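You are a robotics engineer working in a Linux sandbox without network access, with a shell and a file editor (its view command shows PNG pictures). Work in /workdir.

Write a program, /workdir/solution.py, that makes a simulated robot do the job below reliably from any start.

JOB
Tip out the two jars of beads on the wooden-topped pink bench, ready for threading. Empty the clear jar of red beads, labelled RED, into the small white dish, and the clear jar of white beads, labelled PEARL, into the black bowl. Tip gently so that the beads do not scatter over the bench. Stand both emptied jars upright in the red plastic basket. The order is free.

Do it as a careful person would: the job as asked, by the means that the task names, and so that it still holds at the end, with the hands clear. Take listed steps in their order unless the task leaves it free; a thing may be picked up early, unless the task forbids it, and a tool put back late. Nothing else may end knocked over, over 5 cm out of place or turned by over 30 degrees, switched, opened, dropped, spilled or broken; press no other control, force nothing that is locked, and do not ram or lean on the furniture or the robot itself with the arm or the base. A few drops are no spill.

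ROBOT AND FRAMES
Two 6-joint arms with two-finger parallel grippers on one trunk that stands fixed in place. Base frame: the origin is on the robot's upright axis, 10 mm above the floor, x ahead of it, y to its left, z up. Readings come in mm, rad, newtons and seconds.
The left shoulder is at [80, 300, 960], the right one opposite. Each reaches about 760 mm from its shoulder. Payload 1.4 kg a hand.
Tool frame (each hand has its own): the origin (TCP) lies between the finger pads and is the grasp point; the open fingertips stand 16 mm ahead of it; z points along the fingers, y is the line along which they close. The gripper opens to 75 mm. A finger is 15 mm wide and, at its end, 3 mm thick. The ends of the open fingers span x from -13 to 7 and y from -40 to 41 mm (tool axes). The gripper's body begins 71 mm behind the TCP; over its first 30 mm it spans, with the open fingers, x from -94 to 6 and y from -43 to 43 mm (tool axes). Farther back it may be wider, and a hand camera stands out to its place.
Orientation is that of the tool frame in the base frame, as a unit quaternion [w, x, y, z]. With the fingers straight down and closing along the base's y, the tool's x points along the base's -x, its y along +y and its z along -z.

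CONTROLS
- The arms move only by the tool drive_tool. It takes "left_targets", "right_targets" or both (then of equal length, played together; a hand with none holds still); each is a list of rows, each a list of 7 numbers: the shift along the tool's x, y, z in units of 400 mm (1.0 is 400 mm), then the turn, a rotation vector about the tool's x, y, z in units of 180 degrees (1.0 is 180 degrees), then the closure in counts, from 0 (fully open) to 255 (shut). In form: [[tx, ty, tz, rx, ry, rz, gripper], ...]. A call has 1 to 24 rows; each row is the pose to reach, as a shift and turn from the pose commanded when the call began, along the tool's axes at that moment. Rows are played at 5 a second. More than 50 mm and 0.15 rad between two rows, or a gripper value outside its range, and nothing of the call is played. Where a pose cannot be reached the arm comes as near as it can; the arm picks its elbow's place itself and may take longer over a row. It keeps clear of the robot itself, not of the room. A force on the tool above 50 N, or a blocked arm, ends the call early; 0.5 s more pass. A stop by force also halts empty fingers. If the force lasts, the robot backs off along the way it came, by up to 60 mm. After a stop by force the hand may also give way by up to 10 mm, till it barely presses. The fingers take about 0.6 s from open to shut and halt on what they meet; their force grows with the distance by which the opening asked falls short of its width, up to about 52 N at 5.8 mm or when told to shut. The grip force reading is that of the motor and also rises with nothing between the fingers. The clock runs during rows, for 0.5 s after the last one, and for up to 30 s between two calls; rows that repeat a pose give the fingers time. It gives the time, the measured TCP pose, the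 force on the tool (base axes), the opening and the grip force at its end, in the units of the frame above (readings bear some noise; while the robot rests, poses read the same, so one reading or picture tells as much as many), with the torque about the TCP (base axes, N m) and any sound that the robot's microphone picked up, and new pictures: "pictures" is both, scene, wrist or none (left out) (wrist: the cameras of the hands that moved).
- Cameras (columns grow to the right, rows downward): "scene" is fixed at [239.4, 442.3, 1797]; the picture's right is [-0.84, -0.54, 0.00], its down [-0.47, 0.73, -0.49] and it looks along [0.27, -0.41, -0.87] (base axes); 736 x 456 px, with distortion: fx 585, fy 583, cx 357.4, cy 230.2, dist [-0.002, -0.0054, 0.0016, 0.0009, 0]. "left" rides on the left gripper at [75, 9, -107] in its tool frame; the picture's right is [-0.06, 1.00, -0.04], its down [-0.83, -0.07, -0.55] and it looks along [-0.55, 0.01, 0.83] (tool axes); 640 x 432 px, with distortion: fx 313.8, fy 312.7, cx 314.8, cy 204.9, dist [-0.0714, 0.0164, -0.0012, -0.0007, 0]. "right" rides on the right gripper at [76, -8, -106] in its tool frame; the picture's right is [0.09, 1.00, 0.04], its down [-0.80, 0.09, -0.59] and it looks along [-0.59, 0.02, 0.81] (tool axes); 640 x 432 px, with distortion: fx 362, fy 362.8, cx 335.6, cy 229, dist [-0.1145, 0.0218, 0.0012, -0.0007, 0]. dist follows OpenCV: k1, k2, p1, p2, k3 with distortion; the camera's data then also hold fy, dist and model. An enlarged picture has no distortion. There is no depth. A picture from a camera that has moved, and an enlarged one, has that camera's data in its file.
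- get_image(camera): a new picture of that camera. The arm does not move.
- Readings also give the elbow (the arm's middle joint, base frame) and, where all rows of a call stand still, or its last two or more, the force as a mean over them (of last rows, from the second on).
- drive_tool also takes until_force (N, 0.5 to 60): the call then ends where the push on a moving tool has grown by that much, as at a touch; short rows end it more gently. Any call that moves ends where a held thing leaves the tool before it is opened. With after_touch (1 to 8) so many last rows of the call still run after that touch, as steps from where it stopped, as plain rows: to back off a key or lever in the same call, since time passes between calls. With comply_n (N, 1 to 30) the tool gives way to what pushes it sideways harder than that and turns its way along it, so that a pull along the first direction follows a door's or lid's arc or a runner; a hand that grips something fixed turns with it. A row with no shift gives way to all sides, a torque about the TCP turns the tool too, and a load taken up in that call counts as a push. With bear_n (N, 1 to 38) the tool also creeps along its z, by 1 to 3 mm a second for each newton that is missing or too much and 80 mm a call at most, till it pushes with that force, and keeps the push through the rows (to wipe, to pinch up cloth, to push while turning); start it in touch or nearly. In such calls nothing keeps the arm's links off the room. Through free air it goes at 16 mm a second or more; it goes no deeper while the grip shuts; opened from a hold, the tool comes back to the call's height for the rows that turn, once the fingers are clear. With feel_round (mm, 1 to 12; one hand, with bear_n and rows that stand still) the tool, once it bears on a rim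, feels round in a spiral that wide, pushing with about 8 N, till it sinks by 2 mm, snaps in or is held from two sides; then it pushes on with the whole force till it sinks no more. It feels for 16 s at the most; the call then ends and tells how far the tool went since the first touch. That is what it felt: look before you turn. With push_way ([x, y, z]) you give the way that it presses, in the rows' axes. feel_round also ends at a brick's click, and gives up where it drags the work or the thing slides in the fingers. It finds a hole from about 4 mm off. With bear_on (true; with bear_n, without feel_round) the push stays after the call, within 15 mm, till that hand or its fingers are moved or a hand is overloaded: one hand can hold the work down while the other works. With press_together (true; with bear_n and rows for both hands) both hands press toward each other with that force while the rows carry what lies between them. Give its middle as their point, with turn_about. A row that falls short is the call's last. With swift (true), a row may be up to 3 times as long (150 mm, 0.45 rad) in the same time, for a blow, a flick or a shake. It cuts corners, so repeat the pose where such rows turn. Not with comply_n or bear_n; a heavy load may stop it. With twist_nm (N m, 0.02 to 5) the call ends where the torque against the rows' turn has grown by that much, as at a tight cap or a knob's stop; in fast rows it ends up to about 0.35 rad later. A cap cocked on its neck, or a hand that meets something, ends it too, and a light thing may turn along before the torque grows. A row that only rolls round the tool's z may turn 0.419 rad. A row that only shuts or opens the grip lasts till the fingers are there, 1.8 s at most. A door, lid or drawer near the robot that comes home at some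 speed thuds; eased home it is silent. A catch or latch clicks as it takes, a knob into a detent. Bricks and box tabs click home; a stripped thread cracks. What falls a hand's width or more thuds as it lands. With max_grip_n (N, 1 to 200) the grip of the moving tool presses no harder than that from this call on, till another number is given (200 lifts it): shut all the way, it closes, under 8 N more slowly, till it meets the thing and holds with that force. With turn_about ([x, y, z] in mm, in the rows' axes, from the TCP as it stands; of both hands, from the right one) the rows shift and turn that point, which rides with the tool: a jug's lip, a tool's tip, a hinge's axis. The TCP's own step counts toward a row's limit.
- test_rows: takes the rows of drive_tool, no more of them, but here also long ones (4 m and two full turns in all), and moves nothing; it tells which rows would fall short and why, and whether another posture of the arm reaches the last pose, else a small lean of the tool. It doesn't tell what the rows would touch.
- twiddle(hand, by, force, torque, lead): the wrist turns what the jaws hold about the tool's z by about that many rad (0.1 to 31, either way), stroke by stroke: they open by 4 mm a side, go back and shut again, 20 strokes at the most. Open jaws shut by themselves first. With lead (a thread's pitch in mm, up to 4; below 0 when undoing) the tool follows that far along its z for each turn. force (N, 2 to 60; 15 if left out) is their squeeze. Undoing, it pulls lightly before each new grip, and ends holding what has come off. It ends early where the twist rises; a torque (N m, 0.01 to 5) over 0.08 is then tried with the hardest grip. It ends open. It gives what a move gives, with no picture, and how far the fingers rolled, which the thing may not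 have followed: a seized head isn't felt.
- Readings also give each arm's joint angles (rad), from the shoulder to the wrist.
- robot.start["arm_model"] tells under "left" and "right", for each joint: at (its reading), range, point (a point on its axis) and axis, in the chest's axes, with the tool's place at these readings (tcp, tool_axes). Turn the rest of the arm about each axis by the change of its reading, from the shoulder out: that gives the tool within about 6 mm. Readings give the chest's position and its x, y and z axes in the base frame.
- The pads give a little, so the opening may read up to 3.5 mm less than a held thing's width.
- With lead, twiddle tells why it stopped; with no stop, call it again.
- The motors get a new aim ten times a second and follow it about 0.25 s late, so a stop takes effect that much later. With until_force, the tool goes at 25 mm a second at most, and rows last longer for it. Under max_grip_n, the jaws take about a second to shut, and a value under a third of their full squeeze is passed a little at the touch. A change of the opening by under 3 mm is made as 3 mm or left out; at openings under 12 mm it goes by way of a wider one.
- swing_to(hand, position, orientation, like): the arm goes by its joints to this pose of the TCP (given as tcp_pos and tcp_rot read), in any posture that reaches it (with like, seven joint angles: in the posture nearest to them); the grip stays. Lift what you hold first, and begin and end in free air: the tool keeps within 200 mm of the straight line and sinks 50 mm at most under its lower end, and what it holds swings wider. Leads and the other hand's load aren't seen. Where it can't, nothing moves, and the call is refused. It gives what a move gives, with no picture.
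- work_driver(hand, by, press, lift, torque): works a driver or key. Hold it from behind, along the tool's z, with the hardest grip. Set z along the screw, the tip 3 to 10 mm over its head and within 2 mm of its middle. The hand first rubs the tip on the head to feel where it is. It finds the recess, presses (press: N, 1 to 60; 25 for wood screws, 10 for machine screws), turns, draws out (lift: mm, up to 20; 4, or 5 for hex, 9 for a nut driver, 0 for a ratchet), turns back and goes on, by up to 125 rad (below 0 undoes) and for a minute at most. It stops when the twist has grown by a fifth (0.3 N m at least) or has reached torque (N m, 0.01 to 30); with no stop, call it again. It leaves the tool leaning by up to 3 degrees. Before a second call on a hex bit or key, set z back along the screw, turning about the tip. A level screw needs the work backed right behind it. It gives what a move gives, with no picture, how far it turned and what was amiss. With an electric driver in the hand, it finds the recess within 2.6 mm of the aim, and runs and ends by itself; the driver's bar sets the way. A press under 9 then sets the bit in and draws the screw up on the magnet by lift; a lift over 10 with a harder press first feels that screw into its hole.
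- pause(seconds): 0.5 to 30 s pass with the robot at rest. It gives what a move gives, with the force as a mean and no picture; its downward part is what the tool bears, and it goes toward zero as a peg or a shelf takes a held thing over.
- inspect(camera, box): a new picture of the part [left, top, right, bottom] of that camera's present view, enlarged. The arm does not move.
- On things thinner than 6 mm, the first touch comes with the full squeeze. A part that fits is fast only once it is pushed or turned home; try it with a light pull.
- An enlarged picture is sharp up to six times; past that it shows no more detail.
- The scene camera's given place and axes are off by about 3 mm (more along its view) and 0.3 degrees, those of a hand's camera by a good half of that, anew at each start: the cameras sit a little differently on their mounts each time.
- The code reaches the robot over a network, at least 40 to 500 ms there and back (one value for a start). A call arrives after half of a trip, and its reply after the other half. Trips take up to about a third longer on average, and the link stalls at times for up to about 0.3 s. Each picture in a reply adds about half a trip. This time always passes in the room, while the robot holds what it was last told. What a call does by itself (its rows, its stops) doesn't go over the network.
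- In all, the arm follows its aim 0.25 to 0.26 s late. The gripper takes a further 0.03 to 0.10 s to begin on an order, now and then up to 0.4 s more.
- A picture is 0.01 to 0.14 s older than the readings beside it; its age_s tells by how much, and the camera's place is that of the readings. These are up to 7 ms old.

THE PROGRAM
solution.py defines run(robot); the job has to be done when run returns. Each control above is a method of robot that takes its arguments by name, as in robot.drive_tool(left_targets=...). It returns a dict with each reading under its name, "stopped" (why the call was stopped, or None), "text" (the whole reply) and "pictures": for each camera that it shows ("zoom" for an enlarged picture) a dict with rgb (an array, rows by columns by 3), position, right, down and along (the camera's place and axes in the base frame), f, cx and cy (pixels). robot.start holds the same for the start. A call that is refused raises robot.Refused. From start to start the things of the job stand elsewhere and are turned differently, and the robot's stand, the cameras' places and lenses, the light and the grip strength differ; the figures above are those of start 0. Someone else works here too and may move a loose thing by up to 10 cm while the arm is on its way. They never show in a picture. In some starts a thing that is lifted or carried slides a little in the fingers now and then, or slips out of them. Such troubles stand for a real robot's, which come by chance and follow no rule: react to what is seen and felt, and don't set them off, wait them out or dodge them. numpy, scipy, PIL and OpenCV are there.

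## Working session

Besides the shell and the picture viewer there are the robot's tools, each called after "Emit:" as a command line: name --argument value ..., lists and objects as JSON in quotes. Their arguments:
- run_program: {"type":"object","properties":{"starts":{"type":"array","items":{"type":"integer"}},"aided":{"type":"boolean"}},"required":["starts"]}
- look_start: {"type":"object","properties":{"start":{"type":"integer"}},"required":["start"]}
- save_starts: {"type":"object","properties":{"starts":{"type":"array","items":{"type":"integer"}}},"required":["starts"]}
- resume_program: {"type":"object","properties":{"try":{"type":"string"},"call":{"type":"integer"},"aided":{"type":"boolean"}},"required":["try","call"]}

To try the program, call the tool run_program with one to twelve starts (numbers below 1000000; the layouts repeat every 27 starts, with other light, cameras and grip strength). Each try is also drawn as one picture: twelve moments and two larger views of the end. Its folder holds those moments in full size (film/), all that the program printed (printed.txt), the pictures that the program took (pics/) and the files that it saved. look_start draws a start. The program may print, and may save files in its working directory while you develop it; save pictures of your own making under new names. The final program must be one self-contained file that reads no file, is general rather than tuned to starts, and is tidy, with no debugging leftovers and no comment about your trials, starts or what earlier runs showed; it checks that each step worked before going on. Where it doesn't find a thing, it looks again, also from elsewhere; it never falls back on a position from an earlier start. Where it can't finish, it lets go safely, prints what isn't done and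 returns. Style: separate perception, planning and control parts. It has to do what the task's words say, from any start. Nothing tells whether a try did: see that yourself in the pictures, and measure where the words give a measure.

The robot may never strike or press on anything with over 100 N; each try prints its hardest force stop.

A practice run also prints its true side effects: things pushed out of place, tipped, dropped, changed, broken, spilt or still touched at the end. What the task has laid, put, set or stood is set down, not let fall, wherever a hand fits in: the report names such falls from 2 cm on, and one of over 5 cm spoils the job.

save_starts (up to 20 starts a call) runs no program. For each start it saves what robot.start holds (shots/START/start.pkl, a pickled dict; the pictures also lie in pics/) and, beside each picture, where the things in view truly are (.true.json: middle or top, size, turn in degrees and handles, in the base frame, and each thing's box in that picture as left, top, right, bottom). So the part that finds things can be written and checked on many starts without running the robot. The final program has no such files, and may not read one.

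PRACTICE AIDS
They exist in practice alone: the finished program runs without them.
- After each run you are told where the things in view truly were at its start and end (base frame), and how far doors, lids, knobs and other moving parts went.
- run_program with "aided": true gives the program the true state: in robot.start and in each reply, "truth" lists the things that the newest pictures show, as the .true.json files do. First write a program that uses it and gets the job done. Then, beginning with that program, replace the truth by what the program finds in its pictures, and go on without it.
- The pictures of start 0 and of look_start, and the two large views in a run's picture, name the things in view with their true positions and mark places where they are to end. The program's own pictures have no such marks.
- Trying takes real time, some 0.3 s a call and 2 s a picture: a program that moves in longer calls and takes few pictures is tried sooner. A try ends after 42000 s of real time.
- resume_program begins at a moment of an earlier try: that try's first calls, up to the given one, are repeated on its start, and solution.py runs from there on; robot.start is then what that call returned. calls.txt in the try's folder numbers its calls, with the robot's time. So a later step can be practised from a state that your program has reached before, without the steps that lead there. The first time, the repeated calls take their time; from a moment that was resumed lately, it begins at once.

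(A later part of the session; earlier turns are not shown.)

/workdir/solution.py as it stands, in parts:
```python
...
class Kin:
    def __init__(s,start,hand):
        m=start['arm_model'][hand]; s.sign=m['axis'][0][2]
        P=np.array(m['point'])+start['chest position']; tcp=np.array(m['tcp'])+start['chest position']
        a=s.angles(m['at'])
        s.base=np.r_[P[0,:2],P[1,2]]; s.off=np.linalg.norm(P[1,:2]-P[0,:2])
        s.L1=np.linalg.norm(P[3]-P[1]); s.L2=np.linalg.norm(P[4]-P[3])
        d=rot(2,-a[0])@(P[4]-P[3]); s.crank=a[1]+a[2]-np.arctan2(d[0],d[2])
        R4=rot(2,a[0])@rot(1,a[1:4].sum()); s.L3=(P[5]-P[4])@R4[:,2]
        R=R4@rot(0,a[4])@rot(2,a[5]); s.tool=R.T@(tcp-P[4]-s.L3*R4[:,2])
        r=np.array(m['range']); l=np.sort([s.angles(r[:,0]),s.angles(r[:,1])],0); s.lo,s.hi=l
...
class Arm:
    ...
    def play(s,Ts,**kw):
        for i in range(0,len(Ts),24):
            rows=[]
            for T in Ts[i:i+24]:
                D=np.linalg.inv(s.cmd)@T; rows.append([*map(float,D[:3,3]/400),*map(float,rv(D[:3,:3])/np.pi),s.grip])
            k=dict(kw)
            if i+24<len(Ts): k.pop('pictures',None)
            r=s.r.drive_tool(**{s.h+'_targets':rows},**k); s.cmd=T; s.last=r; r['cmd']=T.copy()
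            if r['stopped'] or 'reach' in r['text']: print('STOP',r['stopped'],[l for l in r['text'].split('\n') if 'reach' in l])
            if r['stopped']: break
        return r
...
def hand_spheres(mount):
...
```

```bash
cd /workdir; mkdir -p parts; cat > parts/a_model.py <<'E'
"""Tip the two jars of beads into their dishes and stand the jars in the basket.

Perception  surveys the bench with all cameras, calibrates the arms against the
            pictures, finds the things of the job and maps everything else.
Planning    searches grasps, pours, places and paths for the best clearance.
Control     makes the soft arms follow those paths.
Job         runs the steps, looks again before each one and checks it afterwards.

Units are mm and rad, in the base frame; poses are 4 x 4 matrices.
"""
from dataclasses import dataclass, replace
from itertools import combinations, product

import cv2
import numpy as np
from scipy import ndimage
from scipy.spatial.transform import Rotation

DEG = np.pi / 180
UP = np.array([0.0, 0.0, 1.0])
HANDS = ("left", "right")


class StepFailed(Exception):
    """A step could not be done, or its check did not pass."""


# ------------------------------------------------------------------ geometry

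def norm(vectors):
    return np.sqrt((np.asarray(vectors) ** 2).sum(-1))


def unit(vectors):
    return vectors / np.maximum(norm(vectors), 1e-9)[..., None]


def stack(*coordinates):
    return np.stack(np.broadcast_arrays(*coordinates), -1).astype(float)


def level(heading):
    """The horizontal unit vector with this heading."""
    return stack(np.cos(heading), np.sin(heading), 0.0)


def bearing(vectors):
    return np.arctan2(vectors[..., 1], vectors[..., 0])


def rot(axis, angle):
    """Rotation matrices about the x, y or z axis (0, 1 or 2)."""
    matrix = np.zeros(np.shape(angle) + (3, 3))
    i, j = (axis + 1) % 3, (axis + 2) % 3
    matrix[..., axis, axis] = 1
    matrix[..., i, i] = matrix[..., j, j] = np.cos(angle)
    matrix[..., j, i] = np.sin(angle)
    matrix[..., i, j] = -matrix[..., j, i]
    return matrix


def from_rotvec(vector):
    return Rotation.from_rotvec(vector).as_matrix()


def to_rotvec(matrix):
    return Rotation.from_matrix(matrix).as_rotvec()


def pose(rotation, position):
    matrix = np.zeros(np.broadcast_shapes(np.shape(rotation)[:-2], np.shape(position)[:-1]) + (4, 4))
    matrix[..., :3, :3], matrix[..., :3, 3], matrix[..., 3, 3] = rotation, position, 1
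    return matrix


def shifted(poses, shift):
    return pose(poses[..., :3, :3], poses[..., :3, 3] + shift)


def inverse(poses):
    return np.linalg.inv(poses)


def apply(poses, points):
    """Points (n x 3) given in the frames of the poses, in the outer frame."""
    return points @ np.swapaxes(poses[..., :3, :3], -1, -2) + poses[..., None, :3, 3]


def straight(start, end, count=24):
    """Poses along the straight line between two poses."""
    share = np.linspace(0, 1, count)[:, None]
    turn = to_rotvec(start[:3, :3].T @ end[:3, :3])
    return pose(start[:3, :3] @ from_rotvec(share * turn), (1 - share) * start[:3, 3] + share * end[:3, 3])


def circle(radius, height, count):
    return radius * level(np.arange(count) * 2 * np.pi / count) + height * UP


def grid(*axes):
    """All combinations of the values, one axis of the result for each."""
    return stack(*np.meshgrid(*axes, indexing="ij"))


# --------------------------------------------------------------- robot model

class ArmModel:
    """Kinematics, shape and reading errors of one arm.

    A posture is the six true joint angles; the motors read slightly different ones.
    """

    # Joint offsets, sag per N m of weight, shift of the arm, turn and shift of the camera.
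    ERROR_MEAN = np.r_[np.zeros(6), np.array([0, 0.035, 0.05, 0.37, 1.2, 0]) * DEG, np.zeros(9)]
    ERROR_SPREAD = np.r_[np.array([0.5, 1, 1.5, 3, 2, 3, 0, 0.03, 0.05, 0.15, 0.5, 0]) * DEG,
                         [10] * 3, [0.2 * DEG] * 3, [2] * 3]
    LINK_RADII = np.array([38, 38, 40, 45, 38, 38, 38, 38, 38, 38])

    def __init__(self, start, hand):
        data = start["arm_model"][hand]
        self.hand = hand
        self.side = np.sign(data["axis"][0][2])
        points = np.array(data["point"]) + start["chest position"]
        tcp = np.array(data["tcp"]) + start["chest position"]
        at = self.motor_angles(data["at"])
        self.base = np.r_[points[0, :2], points[1, 2]]
        self.shoulder = norm(points[1, :2] - points[0, :2])
        self.upper, self.fore = norm(points[3] - points[1]), norm(points[4] - points[3])
        forearm = rot(2, -at[0]) @ (points[4] - points[3])
        self.crank = at[1] + at[2] - np.arctan2(forearm[0], forearm[2])
        wrist_axes = rot(2, at[0]) @ rot(1, at[1:4].sum())
        self.wrist = (points[5] - points[4]) @ wrist_axes[:, 2]
        tool_axes = wrist_axes @ rot(0, at[4]) @ rot(2, at[5])
        self.tool = tool_axes.T @ (tcp - points[4] - self.wrist * wrist_axes[:, 2])
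        self.low, self.high = np.sort([self.motor_angles(end) for end in np.transpose(data["range"])], 0)
        self.low[2] = self.crank + 0.12  # the elbow stays bent
        self.error = self.ERROR_MEAN.copy()
        self.mount = inverse(self.tool_reading(start)) @ camera_pose(start["pictures"][hand])
        self.hand_spheres = self._hand_spheres()

    def _hand_spheres(self):
        """Spheres (x, y, z, radius) in the tool frame that cover the open hand and its camera."""
        finger = [(0, 12, 4), (-2, 4, 5), (-10, -2, 5), (0, -8, 7), (-18, -14, 7), (-4, -24, 10), (-32, -28, 9),
                  (-20, -38, 12), (-7, -46, 14), (-50, -42, 10), (-8, -62, 15), (-32, -60, 15), (-56, -62, 14),
                  (-82, -64, 13)]
        spheres = [(x, side * (37 + r), z, r) for x, z, r in finger for side in (1, -1)]
        spheres += [(x, y, -80, 19) for x in (-78, -44, -10) for y in (26, -26)]
        spheres += [(-76, 0, -92, 22), (-12, 0, -80, 19)] + [(-44, 0, z, 31) for z in (-100, -125, -150, -175)]
        camera = self.mount[:3, 3] - 21 * self.mount[:3, 2]
        spheres += [(*point, 9) for point in np.linspace([-5, 0, -128], camera, 7)[:-1]] + [(*camera, 16)]
        return np.array(spheres, float)

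    def motor_angles(self, joints):
        """The robot's seven readings as six angles that turn alike on both arms."""
        return np.array([self.side * joints[0], joints[1], joints[3], joints[4],
                         self.side * (joints[5] - np.pi / 2), self.side * joints[6]])

    def tool_reading(self, reply):
        w, x, y, z = reply[f"{self.hand}_tcp_rot"]
        return pose(Rotation.from_quat([x, y, z, w]).as_matrix(), reply[f"{self.hand}_tcp_pos"])

    def _chain(self, angles):
        """Tool pose, the points shoulder, elbow, wrist and knuckle, and the wrist's axes."""
        outward = level(angles[..., 0])
        leans = (angles[..., 1], angles[..., 1] + angles[..., 2] - self.crank, angles[..., 1:4].sum(-1))
        points = [self.base + self.shoulder * outward]
        for length, lean in zip((self.upper, self.fore, self.wrist), leans):
            points.append(points[-1] + length * (np.sin(lean)[..., None] * outward + np.cos(lean)[..., None] * UP))
        wrist_axes = rot(2, angles[..., 0]) @ rot(1, leans[2])
        axes = wrist_axes @ rot(0, angles[..., 4]) @ rot(2, angles[..., 5])
        return pose(axes, points[-1] + axes @ self.tool), points, wrist_axes

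    def nominal(self, angles):
        """The tool pose that the robot itself reckons from these motor angles."""
        return self._chain(angles)[0]

    def jacobian(self, angles):
        """Tool shift (3 rows) and turn (3 rows) for each joint's turn."""
        here, there = self.nominal(angles), self.nominal(angles + 1e-4 * np.eye(6))
        return 1e4 * np.c_[there[:, :3, 3] - here[:3, 3], to_rotvec(there[:, :3, :3] @ here[:3, :3].T)].T

    def weight_torque(self, angles, load=0.0):
        """Joint torques (N m) from the arm's own weight and a load (N) at the tool."""
        def energy(at):
            tool, points, _ = self._chain(at)
            hand = apply(tool, np.array([[-44.0, 0, -100]]))[..., 0, :]
            weights = zip((12.3, 7.1, 6.1, 5.9, load), (*points[1:], hand, tool[..., :3, 3]))
            return sum(newtons * point[..., 2] / 1000 for newtons, point in weights)
        return 1e4 * (energy(angles)[..., None] - energy(angles[..., None, :] + 1e-4 * np.eye(6)))

    def misreading(self, angles, load=0.0):
        """True joint angles less motor angles."""
        return self.error[:6] + self.error[6:12] * self.weight_torque(angles, load)

    @property
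    def origin(self):
        return self.base + self.error[12:15]

    @property
    def mount_error(self):
        return pose(from_rotvec(self.error[15:18]), self.error[18:21])

    def forward(self, postures):
        return shifted(self.nominal(postures), self.error[12:15])

    def solve(self, tools):
        """Postures for tool poses. Out of reach the elbow is straight, which has no leeway."""
        axes = tools[..., :3, :3]
        knuckle = tools[..., :3, 3] - axes @ self.tool - self.origin
        swing = bearing(knuckle)
        local = rot(2, -swing) @ axes
        lean = np.arctan2(local[..., 0, 2], local[..., 2, 2]) % (2 * np.pi)
        out = norm(knuckle[..., :2]) - self.shoulder - self.wrist * np.sin(lean)
        up = knuckle[..., 2] - self.wrist * np.cos(lean)
        cosine = (out ** 2 + up ** 2 - self.upper ** 2 - self.fore ** 2) / (2 * self.upper * self.fore)
        bend = np.arccos(np.clip(cosine, -1, 1))
        lift = np.arctan2(out, up) - np.arctan2(self.fore * np.sin(bend), self.upper + self.fore * np.cos(bend))
        return stack(swing, lift, bend + self.crank, lean - lift - bend - self.crank,
                     np.arcsin(np.clip(-local[..., 1, 2], -1, 1)), np.arctan2(local[..., 1, 0], local[..., 1, 1]))

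    def leeway(self, postures):
        """How far the postures are from the nearest joint limit."""
        angles = postures - self.error[:6] - self.error[6:12] * [0, 9, 6, 1, 0, 0]
        spare = np.minimum(angles - self.low, self.high - angles).min(-1)
        return np.minimum(spare, postures[..., 2] - self.low[2])

    def spheres(self, postures, carried):
        """Centres and radii of the spheres of the hand, of what it carries, and of the links."""
        tool, (shoulder, elbow, wrist, knuckle), wrist_axes = self._chain(postures)
        back = -wrist_axes[..., 0]
        links = [knuckle + 65 * back, (knuckle + wrist) / 2 + 35 * back, wrist]
        links += [elbow + share * (wrist - elbow) for share in (0, 0.2, 0.4, 0.6, 0.8)]
        links += [shoulder + share * (elbow - shoulder) for share in (0.6, 0.8)]
        riding = np.r_[self.hand_spheres, carried]
        centres = np.concatenate([apply(tool, riding[:, :3]), np.stack(links, -2)], -2)
        return centres + self.error[12:15], np.r_[riding[:, 3], self.LINK_RADII]

    def upper_arm_distance(self, postures, points):
        """Distance of points from this arm's own base and upper arm."""
        shoulder, elbow = (point[..., None, :] + self.error[12:15] for point in self._chain(postures)[1][:2])
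        along = np.clip(((points - shoulder) * (elbow - shoulder)).sum(-1) / self.upper ** 2, 0, 1)
        upper_arm = norm(points - shoulder - along[..., None] * (elbow - shoulder)) - 35
        offset = points - self.origin
        return np.minimum(upper_arm, np.hypot(norm(offset[..., :2]), np.maximum(offset[..., 2], 0)) - 50)


def camera_pose(picture):
    left, _, right = np.linalg.svd(np.c_[picture["right"], picture["down"], picture["along"]])
    return pose(left @ right, picture["position"])

E
cat > parts/d_control.py <<'E'

# ------------------------------------------------------------------- control

class Arm:
    """Drives one arm along paths of postures, making up for its friction and its give."""

    STIFFNESS = np.array([80.0, 80, 80, 40, 20, 20])  # N m per rad
    SWING_PLAY = 0.15 * DEG                           # of the first joint, to each side

    def __init__(self, robot, hand):
        self.robot, self.hand = robot, hand
        self.model = ArmModel(robot.start, hand)
        self.reply = robot.start
        self.command = self.model.tool_reading(robot.start)
        self.closure = 0
        self.load = 0.0
        self.drag = np.zeros(6)  # -1 to 1: the way in which each joint last pushed against its friction
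        self.trim = np.zeros(6)
        self.swing = self.angles[0]

    @property
    def angles(self):
        return self.model.motor_angles(self.reply[f"{self.hand}_joint angles"])

    @property
    def link_angles(self):
        """The motor angles with the play of the first joint taken up."""
        return np.r_[self.swing, self.angles[1:]]

    @property
    def posture(self):
        return self.link_angles + self.model.misreading(self.angles, self.load)

    @property
    def tool(self):
        return self.model.forward(self.posture)

    @property
    def opening(self):
        return self.reply[f"{self.hand}_opening"]

    def _take(self, reply):
        self.reply = reply
        self.swing = np.clip(self.swing, self.angles[0] - self.SWING_PLAY, self.angles[0] + self.SWING_PLAY)

    def _play(self, commands, **options):
        steps = inverse(self.command) @ commands
        rows = np.c_[steps[:, :3, 3] / 400, to_rotvec(steps[:, :3, :3]) / np.pi, np.full(len(steps), self.closure)]
        self._take(self.robot.drive_tool(**{f"{self.hand}_targets": rows.tolist()}, **options))
        self.command = commands[-1]
        if self.reply["stopped"] or "out of reach" in self.reply["text"]:
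            reason = self.reply["stopped"] or "a pose was out of reach"
            say('STOP', self.reply["text"])  #dbg
            self._regain_command()
            raise StepFailed(f"the {self.hand} arm stopped: {reason}")

    def _regain_command(self):
        """After an interrupted call, make the commanded pose a known one again."""
        self.command = self.model.tool_reading(self.reply)
        self.drag, self.trim = np.zeros(6), np.zeros(6)
        try:
            self._take(self.robot.swing_to(hand=self.hand, position=self.reply[f"{self.hand}_tcp_pos"],
                                           orientation=self.reply[f"{self.hand}_tcp_rot"]))
        except self.robot.Refused:
            pass

    def _commands(self, angles):
        """Tool poses to command so that the motors come to these angles."""
        own, loaded = self.model.weight_torque(angles), self.model.weight_torque(angles, self.load)
        friction = ([4, 2, 2, 6, 7, 5] + np.abs(loaded) * [0, 1.2, 1.2, 0, 0, 0]) / 1000
        drags = []
        for step in np.diff(np.r_[[self.angles], angles], axis=0):
            self.drag = np.clip(self.drag + step / 0.005, -1, 1)
            drags.append(self.drag)
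        aims = angles + friction * drags - (loaded - own) / self.STIFFNESS + self.trim
        return self.model.nominal(np.clip(aims, self.model.low + 0.01, self.model.high - 0.01))

    def _learn(self, wanted):
        """Trim the commands by the part of the joints' lag that shows at the tool."""
        jacobian = self.model.jacobian(wanted) * np.c_[[1, 1, 1, 200, 200, 200]]
        effect = jacobian.T @ jacobian
        lag = np.linalg.solve(effect + 40 ** 2 * np.eye(6), effect @ (wanted - self.angles))
        self.trim = np.clip(0.95 * self.trim + 0.5 * lag, -0.03, 0.03)

    def _run(self, postures, learn):
        angles = postures - self.model.misreading(postures, self.load)
        angles[:, 0] += np.clip(np.diff(np.r_[self.swing, angles[:, 0]]) * 20, -self.SWING_PLAY, self.SWING_PLAY)
        self._play(self._commands(angles))
        if learn:
            self._learn(angles[-1])
        self.reply['want'] = (postures[-1], self.posture, self.trim, self.drag, self.load)  #dbg

    def follow(self, path, pace=25.0, learn=True):
        """Move through the postures, by about `pace` mm a row, easing in and out."""
        path = np.r_[[self.posture], np.reshape(path, (-1, 6))]
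        path = np.concatenate([np.linspace(a, b, 12) for a, b in zip(path, path[1:])])
        tools = self.model.nominal(path)
        moves = inverse(tools[:-1]) @ tools[1:]
        way = np.r_[0, np.cumsum(np.maximum(norm(moves[:, :3, 3]), 300 * norm(to_rotvec(moves[:, :3, :3]))))]
        count = int(way[-1] / pace) + 2
        strides = np.r_[0.5, np.ones(count - 2), 0.5]
        stations = np.cumsum(strides) * way[-1] / strides.sum()
        rows = stack(*(np.interp(stations, way, joint) for joint in path.T))
        for part in np.array_split(rows, -(-count // 20)):
            self._run(part, learn)

    def move_straight(self, tool, pace=12.0, learn=True):
        path = self.model.solve(straight(self.tool, tool))[1:]
        if self.model.leeway(path[-1]) < -0.1:
            raise StepFailed(f"the {self.hand} hand cannot reach its aim")
        self.follow(path, pace, learn)

    def settle(self, tool, tolerance=3.0, tries=3):
        """Nudge the tool until it rests within the tolerance of the pose."""
        for _ in range(tries):
            if norm(self.tool[:3, 3] - tool[:3, 3]) <= tolerance:
                break
            self.move_straight(tool)

    def grip(self, newtons):
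        self.closure = 255
        self._play(np.array([self.command] * 7), max_grip_n=newtons)

    def release(self):
        self.closure = 0
        self._play(np.array([self.command] * 4))

    def look(self):
        picture = self.robot.get_image(camera=self.hand)["pictures"][self.hand]
        return HandView(picture, self.model, self.angles, self.link_angles, self.load)

E
cat > parts/b_perception.py <<'E'

# ---------------------------------------------------------------- perception

def sample(image, pixels):
    """Bilinear samples of an image at pixels (... x 2); zero outside of it."""
    flat = pixels.reshape(-1, 2).astype(np.float32)
    padded = np.r_[flat, np.zeros((1024 - len(flat) % 1024, 2), np.float32)].reshape(-1, 1024, 2)
    values = cv2.remap(image, padded, None, cv2.INTER_LINEAR)
    return values.reshape((-1,) + image.shape[2:])[:len(flat)].reshape(pixels.shape[:-1] + image.shape[2:])


class View:
    """A picture and its camera."""

    def __init__(self, picture):
        self.rgb = picture["rgb"]
        self.pose = camera_pose(picture)
        self.focus = np.array([picture["f"], picture.get("fy", picture["f"])])
        self.centre = np.array([picture["cx"], picture["cy"]])
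        self.distortion = np.array(picture.get("dist", np.zeros(5)), float)
        self.clear = np.zeros(self.rgb.shape[:2], np.float32)  # 1 where the robot hides nothing
        self.clear[3:-3, 3:-3] = 1

    def project(self, points):
        return self.project_local((points - self.pose[:3, 3]) @ self.pose[:3, :3])

    def project_local(self, points):
        depth = np.maximum(points[..., 2], 1e-3)
        x, y = np.clip(points[..., 0] / depth, -9, 9), np.clip(points[..., 1] / depth, -9, 9)
        k1, k2, p1, p2, k3 = self.distortion
        r2 = np.minimum(x * x + y * y, 2.5)
        gain = 1 + r2 * (k1 + r2 * (k2 + r2 * k3))
        return self.centre + self.focus * stack(x * gain + 2 * p1 * x * y + p2 * (r2 + 2 * x * x),
                                                y * gain + 2 * p2 * x * y + p1 * (r2 + 2 * y * y))

    def hide(self, centres, radii):
        """Mark the pixels that these spheres cover."""
        for centre, radius in zip(centres, radii):
            ray = centre - self.pose[:3, 3]
            if ray @ self.pose[:3, 2] > radius:
                across = unit(np.cross(ray, self.pose[:3, 1]))
                axes = np.c_[across, np.cross(unit(ray), across), unit(ray)]
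                outline = self.project(apply(pose(axes, centre), circle(radius, 0, 12)))
                cv2.fillPoly(self.clear, [np.int32(outline)], 0)


class HandView(View):
    """A picture from a hand's camera, whose pose follows from the arm's model."""

    def __init__(self, picture, model, angles, link_angles, load):
        super().__init__(picture)
        picture['state'] = (model.hand, angles, link_angles, load, model.error.copy())  #dbg
        self.model, self.angles = model, link_angles
        self.torque = model.weight_torque(angles, load)
        self.mount = inverse(model.nominal(angles)) @ self.pose
        self.locate(np.zeros(6))
        self.hide(apply(self.tool, model.hand_spheres[:, :3]), 1.25 * model.hand_spheres[:, 3] + 2)

    def locate(self, play):
        error = self.model.error
        self.tool = self.model.forward(self.angles + error[:6] + error[6:12] * self.torque + play)
        self.pose = self.tool @ self.mount @ self.model.mount_error

E
cat > parts/c1_world.py <<'E'

# ------------------------------------------------------------------ planning

REST = np.array([0.0, -1.0, 2.25, 1.25, 0.0, 0.0])  # folded over the trunk, out of the scene camera's way
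NOTHING = np.zeros((0, 4))


def corner_distance(first, second):
    """Signed distance from the region in which both signed distances are negative."""
    return np.hypot(np.maximum(first, 0), np.maximum(second, 0)) + np.minimum(np.maximum(first, second), 0)


def deck_distance(points):
    """Horizontal distance from the deck on which the arms stand."""
    return corner_distance(np.abs(points[..., 0] - 68) - 137, np.abs(points[..., 1]) - 445)


class Room:
    """Distances from what the job leaves alone: columns of given heights, and the robot's trunk."""

    STEP = 6.0
    LOW, HIGH = np.array([-300.0, -1150, 820]), np.array([1000.0, 1150, 1500])
    CELLS = grid(np.arange(LOW[0], HIGH[0], STEP), np.arange(LOW[1], HIGH[1], STEP))

    def __init__(self, tops, ceilings):
        heights = np.arange(self.LOW[2], self.HIGH[2], self.STEP)
        tops = np.where(deck_distance(self.CELLS) < 0, 922, tops)
        mast = norm(self.CELLS - [-25, 0])
        tops = np.where(mast < 35, np.inf, tops)
        ceilings = np.where(mast < 150, 1380, ceilings)
        free = (heights > tops[..., None]) & (heights < ceilings[..., None])
        self.field = np.float32((ndimage.distance_transform_edt(free) - 0.5) * self.STEP)

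    @classmethod
    def unseen(cls, models):
        """Before the survey, only the air above the trunk and high up near the shoulders counts as free."""
        near = np.min([norm(cls.CELLS - model.base[:2]) for model in models], 0) < 520
        return cls(np.where(deck_distance(cls.CELLS) < 80, 922, np.where(near, 1055, np.inf)), np.inf)

    def distance(self, points):
        index = np.clip(((points - self.LOW) / self.STEP + 0.5).astype(np.int32), 0, np.array(self.field.shape) - 1)
        return self.field[index[..., 0], index[..., 1], index[..., 2]]


class Space:
    """The clearance of one arm, with what it carries, from a list of obstacles."""

    def __init__(self, model, obstacles, carried=NOTHING):
        self.model, self.obstacles, self.carried = model, obstacles, carried

    def _resting_arm_distance(self, points):
        sideways = np.abs(points[..., 1] + self.model.base[1]) - 70
        return corner_distance(corner_distance(points[..., 0] - 260, sideways), points[..., 2] - 1320)

    def distance(self, points):
        distance = self._resting_arm_distance(points)
        for obstacle in self.obstacles:
            distance = np.minimum(distance, obstacle.distance(points))
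        return distance

    def clearance(self, postures):
        flat = np.reshape(postures, (-1, 6))
        result = np.empty(len(flat))
        riding = len(self.model.hand_spheres) + len(self.carried)
        for first in range(0, len(flat), 500):
            part = flat[first:first + 500]
            centres, radii = self.model.spheres(part, self.carried)
            gaps = self.distance(centres) - radii
            own = self.model.upper_arm_distance(part, centres[:, :riding]) - radii[:riding]
            result[first:first + 500] = np.minimum(gaps.min(1), own.min(1))
        return result.reshape(np.shape(postures)[:-1])


class Router:
    """Finds a path between two postures by growing a random tree from each."""

    REACH = np.array([500.0, 450, 400, 240, 170, 130])  # about how far a joint's turn moves the hand

    def __init__(self, space, start, goal, upright=None):
        """`upright` is a direction in the tool frame that has to keep pointing up."""
        self.space, self.model, self.upright = space, space.model, upright
        self.ends = np.array([start, goal])
        self.end_clearance = space.clearance(self.ends)
        self.least_leeway = min(0.04, self.model.leeway(self.ends).min() - 1e-6)
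        self.most_tilt = max(30 * DEG, self._tilt(self.ends).max() + 2 * DEG)
        self.margin = 0.0
        self.random = np.random.default_rng(0)

    def _tilt(self, postures):
        if self.upright is None:
            return np.zeros(len(postures))
        return np.arccos(np.clip(self.model.nominal(postures)[:, 2, :3] @ self.upright, -1, 1))

    def _valid(self, postures):
        away = norm((postures[:, None] - self.ends) * self.REACH)
        needed = np.minimum(self.margin, (self.end_clearance - 4 + 0.15 * away).min(1))
        return ((self.space.clearance(postures) >= needed) & (self._tilt(postures) <= self.most_tilt)
                & (self.model.leeway(postures) >= self.least_leeway))

    def _advance(self, start, aim):
        """The last valid posture on the way to the aim, and whether it is the aim."""
        line = np.linspace(start, aim, int(norm((aim - start) * self.REACH) / 10) + 2)
        valid = self._valid(line)
        return (aim, True) if valid.all() else (line[max(int(0.8 * valid.argmin()) - 1, 0)], False)

    def _waypoints(self, count):
        """Random valid postures: the ends' tool poses, raised, turned and moved about."""
        tools = self.model.forward(self.ends)
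        end = self.random.integers(0, 2, count)
        spread = self.random.uniform(0, 1, (count, 1))
        share = self.random.uniform(0, 1, (count, 1)) * spread
        places = (1 - share) * tools[end, :3, 3] + share * tools[1 - end, :3, 3]
        places += spread * self.random.normal([0, 0, 100], [130, 130, 100], (count, 3))
        turns = rot(2, spread[:, 0] * self.random.normal(0, 1, count))
        postures = self.model.solve(pose(turns @ tools[end, :3, :3], places))
        postures = np.clip(postures + spread * self.random.normal(0, 0.12, (count, 6)),
                           self.model.low + 0.12, self.model.high - 0.12)
        return postures[self._valid(postures)]

    def _connect(self):
        if self._advance(*self.ends)[1]:
            return list(self.ends)
        trees = [[[end]] for end in self.ends]  # each node is the whole branch that leads to it

        def grow(tree, aim):
            branch = tree[norm((np.array([node[-1] for node in tree]) - aim) * self.REACH).argmin()]
            reached, arrived = self._advance(branch[-1], aim)
            tree.append(branch + [reached])
            return arrived

        for turn, aim in enumerate(self._waypoints(3000)[:500]):
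            grow(trees[turn % 2], aim)
            if grow(trees[1 - turn % 2], trees[turn % 2][-1][-1]):
                return trees[0][-1] + trees[1][-1][::-1][1:]
        return None

    def _shorten(self, path):
        path = [posture for a, b in zip(path, path[1:]) for posture in np.linspace(a, b, 5)[:-1]] + [path[-1]]
        for _ in range(40):
            first, last = np.sort(self.random.integers(0, len(path), 2))
            if last > first + 1 and self._advance(path[first], path[last])[1]:
                path = path[:first + 1] + path[last:]
        return np.array(path)

    def path(self):
        for self.margin in (40.0, 28.0, 18.0, 10.0):
            path = self._connect()
            if path is not None:
                say('route', self.margin, self.end_clearance.round(), len(path))  #dbg
                return self._shorten(path)
        raise StepFailed(f"the {self.model.hand} arm has no free path")


def plan_lookouts(space, camera, middle, count, seed=0):
    """Unlike postures from which the hand's camera sees the bench around `middle`."""
    model = space.model
    random = np.random.default_rng(seed)
    postures = random.uniform([-1, -0.9, 0.7, -0.5, -1.1, -1.8], [1, 0.8, 2.5, 1.4, 1.1, 1.8], (40000, 6))
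    postures[:, 0] += bearing(middle - model.origin)
    cameras = model.forward(postures) @ model.mount
    facing = (unit(middle - cameras[:, :3, 3]) * cameras[:, :3, 2]).sum(1) > 0.8
    postures, cameras = postures[facing], cameras[facing]
    spots = middle + np.r_[circle(90, 0, 6), circle(170, 60, 10), circle(250, 0, 14)]
    seen = sample(camera.clear, camera.project_local(apply(inverse(cameras), spots))).mean(1)
    rays = cameras[:, :3, 3] - middle
    worth = seen + 0.6 * unit(rays)[:, 2] - norm(rays) / 2500
    worth[(space.clearance(postures) < 30) | (model.leeway(postures) < 0.1)] = -np.inf
    traits = np.c_[cameras[:, :3, 3] / 150, postures[:, 3:] * [1, 1.5, 0.7]]
    novelty = np.full(len(postures), 2.5)
    chosen = []
    for _ in range(count):
        chosen.append((worth + 0.25 * novelty).argmax())
        novelty = np.minimum(novelty, norm(traits - traits[chosen[-1]]))
    return sorted(postures[chosen], key=lambda posture: posture[5])

E
cat > dev/harness.py <<'E'
import pickle, time, traceback
np.set_printoptions(suppress=True, linewidth=220, precision=2)
_LOG = None
_T0 = time.time()
def say(*a):
    print('%4d' % (time.time() - _T0), *a, file=_LOG, flush=True)
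class Rec:
    def __init__(s, robot): s.r = robot; s.log = [('start', {}, robot.start)]; s.start = robot.start; s.Refused = robot.Refused
    def __getattr__(s, n):
        def f(**k):
            r = getattr(s.r, n)(**k); s.log.append((n, k, r)); return r
        return f
if 'run' in globals():
    _run = run
    def run(robot):
        global _LOG, REC
        _LOG = open('dbg.txt', 'w'); REC = robot = Rec(robot)
        try: _run(robot)
        except Exception: say(traceback.format_exc()); print('CRASH', traceback.format_exc()[-300:])
        finally: pickle.dump(robot.log, open('log.pkl', 'wb'))
E
cat > dev/e5.py <<'E'
def run(robot):
    arms={h:Arm(robot,h) for h in HANDS}
    room=Room.unseen([a.model for a in arms.values()]); say('room')
    for a in arms.values():
        T=a.tool; h=bearing(T[:3,3]-a.model.origin)
        m=pose(rot(2,h)@rot(1,172*DEG),np.r_[T[:2,3],990]); e=pose(rot(2,h)@rot(1,140*DEG),np.r_[T[:2,3],1110])
        p=a.model.solve(np.r_[straight(T,m),straight(m,e)]); say(a.model.leeway(p).min())
        a.follow(np.r_[p,Router(Space(a.model,[room]),p[-1],REST).path()],33); say((a.posture-REST)*1000)
    r=robot.get_image(camera='scene'); H,W=r['pictures']['scene']['rgb'].shape[:2]
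    for i in range(3):
        for j in range(3): robot.inspect(camera='scene',box=[int(j*.325*W),int(i*.325*H),int((j*.325+.35)*W),int((i*.325+.35)*H)])
    T={t['name']:t for t in robot.start['truth']+r['truth']}
    mid=np.mean([T[n]['centre'] for n in ['red bead jar','pearl bead jar','bead dish','tint bowl'] if n in T]+[T['narrow red basket']['top']],0); mid[2]=850
    for a in arms.values():
        sp=Space(a.model,[room]); cam=a.look()
        for q in plan_lookouts(sp,cam,mid,6)+[REST]:
            a.follow(Router(sp,a.posture,q).path(),33); say(np.degrees(q).round(),((a.posture-q)*1000).round(),(a.tool-a.model.forward(q))[:3,3].round(1))
            if q is not REST: a.look()
E
cat parts/a_model.py parts/b_perception.py parts/c1_world.py parts/d_control.py dev/e5.py dev/harness.py > solution.py
cat > dev/fake.py <<'E'
import pickle,sys,numpy as np,os
sys.path.insert(0,'/workdir'); import solution as S
from scipy.spatial.transform import Rotation
class Fake:
    Refused=KeyError
    def __init__(s,st):
        s.start=st; s.m={h:S.ArmModel(st,h) for h in S.HANDS}; s.c={h:s.m[h].tool_reading(st) for h in S.HANDS}; s.r=dict(st); s.n=0
    def drive_tool(s,**k):
        for h in S.HANDS:
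            if h+'_targets' in k:
                R=np.array(k[h+'_targets']); T=np.r_[[s.c[h]],s.c[h]@S.pose(S.from_rotvec(R[:,3:6]*np.pi),R[:,:3]*400)]; D=S.inverse(T[:-1])@T[1:]; s.n+=len(R)+3
                assert len(R)<=24 and S.norm(D[:,:3,3]).max()<50 and S.norm(S.to_rotvec(D[:,:3,:3])).max()<.15
                s.c[h]=T[-1]; m=s.m[h]; a=m.solve(T[-1]); s.r=dict(s.r); s.r[h+'_joint angles']=[m.side*a[0],a[1],0,a[2],a[3],m.side*a[4]+np.pi/2,m.side*a[5]]
        return s.r
    def get_image(s,camera): return s.start
    def inspect(s,**k): return s.start
st=pickle.load(open(sys.argv[1],'rb'))[0][2]; os.chdir('/tmp'); f=Fake(st); S.run(f); print(open('dbg.txt').read(),f.n/5)
E
python3 dev/fake.py runs/004_start0/log.pkl
```

```text
   1 room
   1 0.26688213126259197
   1 route 40.0 [41.  0.] 4
   1 [ 5.63 -1.46 11.33 -8.5   9.91  7.18]
   1 0.30884105625023994
   1 route 40.0 [41.  0.] 4
   1 [ 4.   -4.56  7.81  5.99  6.95  5.  ]
   1 route 40.0 [ 0. 66.] 2
   1 [-53.  -3.  80.  76.  -7. -97.] [ -2.  11. -10.   8.  -7.  -4.] [ 1.1 -0.8 -1. ]
   1 route 40.0 [63. 36.] 2
   1 [ -1. -49. 109.  48.  53. -95.] [ 6. -5.  9. -7. 10.  7.] [-0.8  0.2 -1.1]
   1 route 40.0 [36. 44.] 2
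   1 [ -2.  20.  64.  76.  49. -90.] [ -3.  13. -10.   8.  -7.   4.] [ 1.5 -0.8 -3.4]
   1 route 40.0 [41. 35.] 19
   1 [-68. -36. 127.  72. -30.   5.] [-1. -3.  5. -3. -2.  2.] [ 0.1  0.2 -0.7]
   1 route 40.0 [35. 66.] 7
   1 [-55.   3.  81.  79. -51.  93.] [-1.  5. -1. -7. -2.  2.] [ 1.1 -2.  -0.4]
   1 route 40.0 [ 66. 134.] 2
   1 [ 11. -13.  72.  62.  13.  96.] [  7. -11.  -2.  -4.  13.   1.] [-3.1 -0.3  5.2]
   1 route 40.0 [134.   0.] 2
   1 [  0. -57. 129.  72.   0.   0.] [-4. -5. 15.  9. -7. -9.] [-3.6  0.3 -5.2]
   2 route 40.0 [ 0. 79.] 2
   2 [ 50. -36.  84.  62.  39. -96.] [  4.   5. -10.  -9.   5.  -6.] [0.4 0.7 4.4]
   2 route 40.0 [79. 67.] 2
   2 [ 31.   9.  49.  74.  22. -94.] [ -5.   8.  -6.   8. -11.   7.] [ 1.3 -0.  -3.4]
   2 route 40.0 [67. 64.] 2
   2 [  4.  -8.  86.  54. -18. -90.] [ -3. -10.  10.  -6.  -6.   4.] [-1.7 -0.3  0.8]
   2 route 40.0 [64. 44.] 2
   2 [ 59.  20.  64.  76.  49. -90.] [  6.  13. -10.   8.  11.   2.] [-0.4  2.8 -0.7]
   2 route 40.0 [44. 40.] 4
   2 [57. -2. 81. 72. 12. 55.] [ 5. -5. 12. -5. -5. -9.] [-2.7  0.2 -2.1]
   2 route 40.0 [45. 62.] 6
   2 [  7.   3.  81.  79. -51.  93.] [-5. 13.  7. -4. -3.  5.] [ 3.9 -1.1 -5.1]
   2 route 40.0 [62.  0.] 2
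   2 [  0. -57. 129.  72.   0.   0.] [-3. -7.  4. -2. 12. -7.] [-0.2 -2.7 -0.3]
 77.6
```

```bash
cd /workdir && ls -la . parts dev runs
```

```text
.:
total 72
drwxr-xr-x  8 agent agent  4096 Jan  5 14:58 .
drwxr-xr-x 22 root  root   4096 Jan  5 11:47 ..
drwxr-xr-x  2 agent agent  4096 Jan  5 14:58 dev
drwxr-xr-x  2 agent agent  4096 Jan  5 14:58 parts
drwxr-xr-x  2 agent agent  4096 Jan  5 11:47 pics
drwxr-xr-x  8 agent agent  4096 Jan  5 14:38 runs
drwxr-xr-x 42 agent agent  4096 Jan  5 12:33 shots
-rw-r--r--  1 agent agent 31012 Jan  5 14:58 solution.py
drwxr-xr-x  3 agent agent  4096 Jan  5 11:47 start0

dev:
total 523744
drwxr-xr-x 2 agent agent      4096 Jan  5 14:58 .
drwxr-xr-x 8 agent agent      4096 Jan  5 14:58 ..
-rw-r--r-- 1 agent agent      3770 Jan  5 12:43 base.py
-rw-r--r-- 1 agent agent      1376 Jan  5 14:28 body.py
-rw-r--r-- 1 agent agent      5488 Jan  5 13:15 cal.py
-rw-r--r-- 1 agent agent     31164 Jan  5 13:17 cal0.pkl
-rw-r--r-- 1 agent agent     31168 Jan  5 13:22 cal17.pkl
-rw-r--r-- 1 agent agent      3304 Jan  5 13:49 cal2.py
-rw-r--r-- 1 agent agent      3218 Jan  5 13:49 cal3.py
-rw-r--r-- 1 agent agent      3810 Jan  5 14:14 cal4.py
-rw-r--r-- 1 agent agent      3864 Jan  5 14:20 cal5.py
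-rw-r--r-- 1 agent agent     31165 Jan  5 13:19 cal9.pkl
-rw-r--r-- 1 agent agent 170612078 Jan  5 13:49 calv0.pkl
-rw-r--r-- 1 agent agent 170559774 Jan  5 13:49 calv17.pkl
-rw-r--r-- 1 agent agent 170627406 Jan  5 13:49 calv9.pkl
-rw-r--r-- 1 agent agent      2123 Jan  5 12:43 e2.py
-rw-r--r-- 1 agent agent      1368 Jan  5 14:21 e3.py
-rw-r--r-- 1 agent agent      2932 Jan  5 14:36 e4.py
-rw-r--r-- 1 agent agent      1290 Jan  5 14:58 e5.py
-rw-r--r-- 1 agent agent      1063 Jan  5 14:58 fake.py
-rw-r--r-- 1 agent agent       812 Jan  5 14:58 harness.py
-rw-r--r-- 1 agent agent   2948744 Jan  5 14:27 hull.npy
-rw-r--r-- 1 agent agent       483 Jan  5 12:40 m.py
-rw-r--r-- 1 agent agent   3285342 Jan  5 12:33 m0.png
-rw-r--r-- 1 agent agent   3296361 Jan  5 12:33 m1.png
-rw-r--r-- 1 agent agent   3245616 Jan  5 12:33 m2.png
-rw-r--r-- 1 agent agent   3303362 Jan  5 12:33 m3.png
-rw-r--r-- 1 agent agent   3340209 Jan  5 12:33 m4.png
-rw-r--r-- 1 agent agent       572 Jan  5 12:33 mont.py
-rw-r--r-- 1 agent agent      1874 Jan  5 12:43 mover.py
-rw-r--r-- 1 agent agent      2112 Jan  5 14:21 par0.pkl
-rw-r--r-- 1 agent agent      2112 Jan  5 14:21 par17.pkl
-rw-r--r-- 1 agent agent      2112 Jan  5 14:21 par9.pkl
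-rw-r--r-- 1 agent agent       975 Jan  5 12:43 t1.py
-rw-r--r-- 1 agent agent       659 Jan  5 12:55 t2.py
-rw-r--r-- 1 agent agent       343 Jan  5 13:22 t3.py
-rw-r--r-- 1 agent agent      2264 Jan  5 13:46 t4.py
-rw-r--r-- 1 agent agent       402 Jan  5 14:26 t5.py
-rw-r--r-- 1 agent agent      1720 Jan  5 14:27 t6.py
-rw-r--r-- 1 agent agent      1396 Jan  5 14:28 t7.py
-rw-r--r-- 1 agent agent      1081 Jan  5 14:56 t8.py
-rw-r--r-- 1 agent agent       799 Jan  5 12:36 tab.py
-rw-r--r-- 1 agent agent       806 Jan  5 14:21 truep.py
-rw-r--r-- 1 agent agent   2128957 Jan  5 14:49 v.png
-rw-r--r-- 1 agent agent   2701876 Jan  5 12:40 v1.png

parts:
total 44
drwxr-xr-x 2 agent agent  4096 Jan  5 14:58 .
drwxr-xr-x 8 agent agent  4096 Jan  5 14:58 ..
-rw-r--r-- 1 agent agent 11390 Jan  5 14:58 a_model.py
-rw-r--r-- 1 agent agent  3018 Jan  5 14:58 b_perception.py
-rw-r--r-- 1 agent agent  8556 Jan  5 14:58 c1_world.py
-rw-r--r-- 1 agent agent  5946 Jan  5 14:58 d_control.py

runs:
total 32
drwxr-xr-x 8 agent agent 4096 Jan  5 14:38 .
drwxr-xr-x 8 agent agent 4096 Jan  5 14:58 ..
drwxr-xr-x 4 agent agent 4096 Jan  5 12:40 003_start0
drwxr-xr-x 4 agent agent 4096 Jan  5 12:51 004_start0
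drwxr-xr-x 4 agent agent 4096 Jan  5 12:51 004_start17
drwxr-xr-x 4 agent agent 4096 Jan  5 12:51 004_start9
drwxr-xr-x 4 agent agent 4096 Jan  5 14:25 005_start0
drwxr-xr-x 4 agent agent 4096 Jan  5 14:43 006_start0
```

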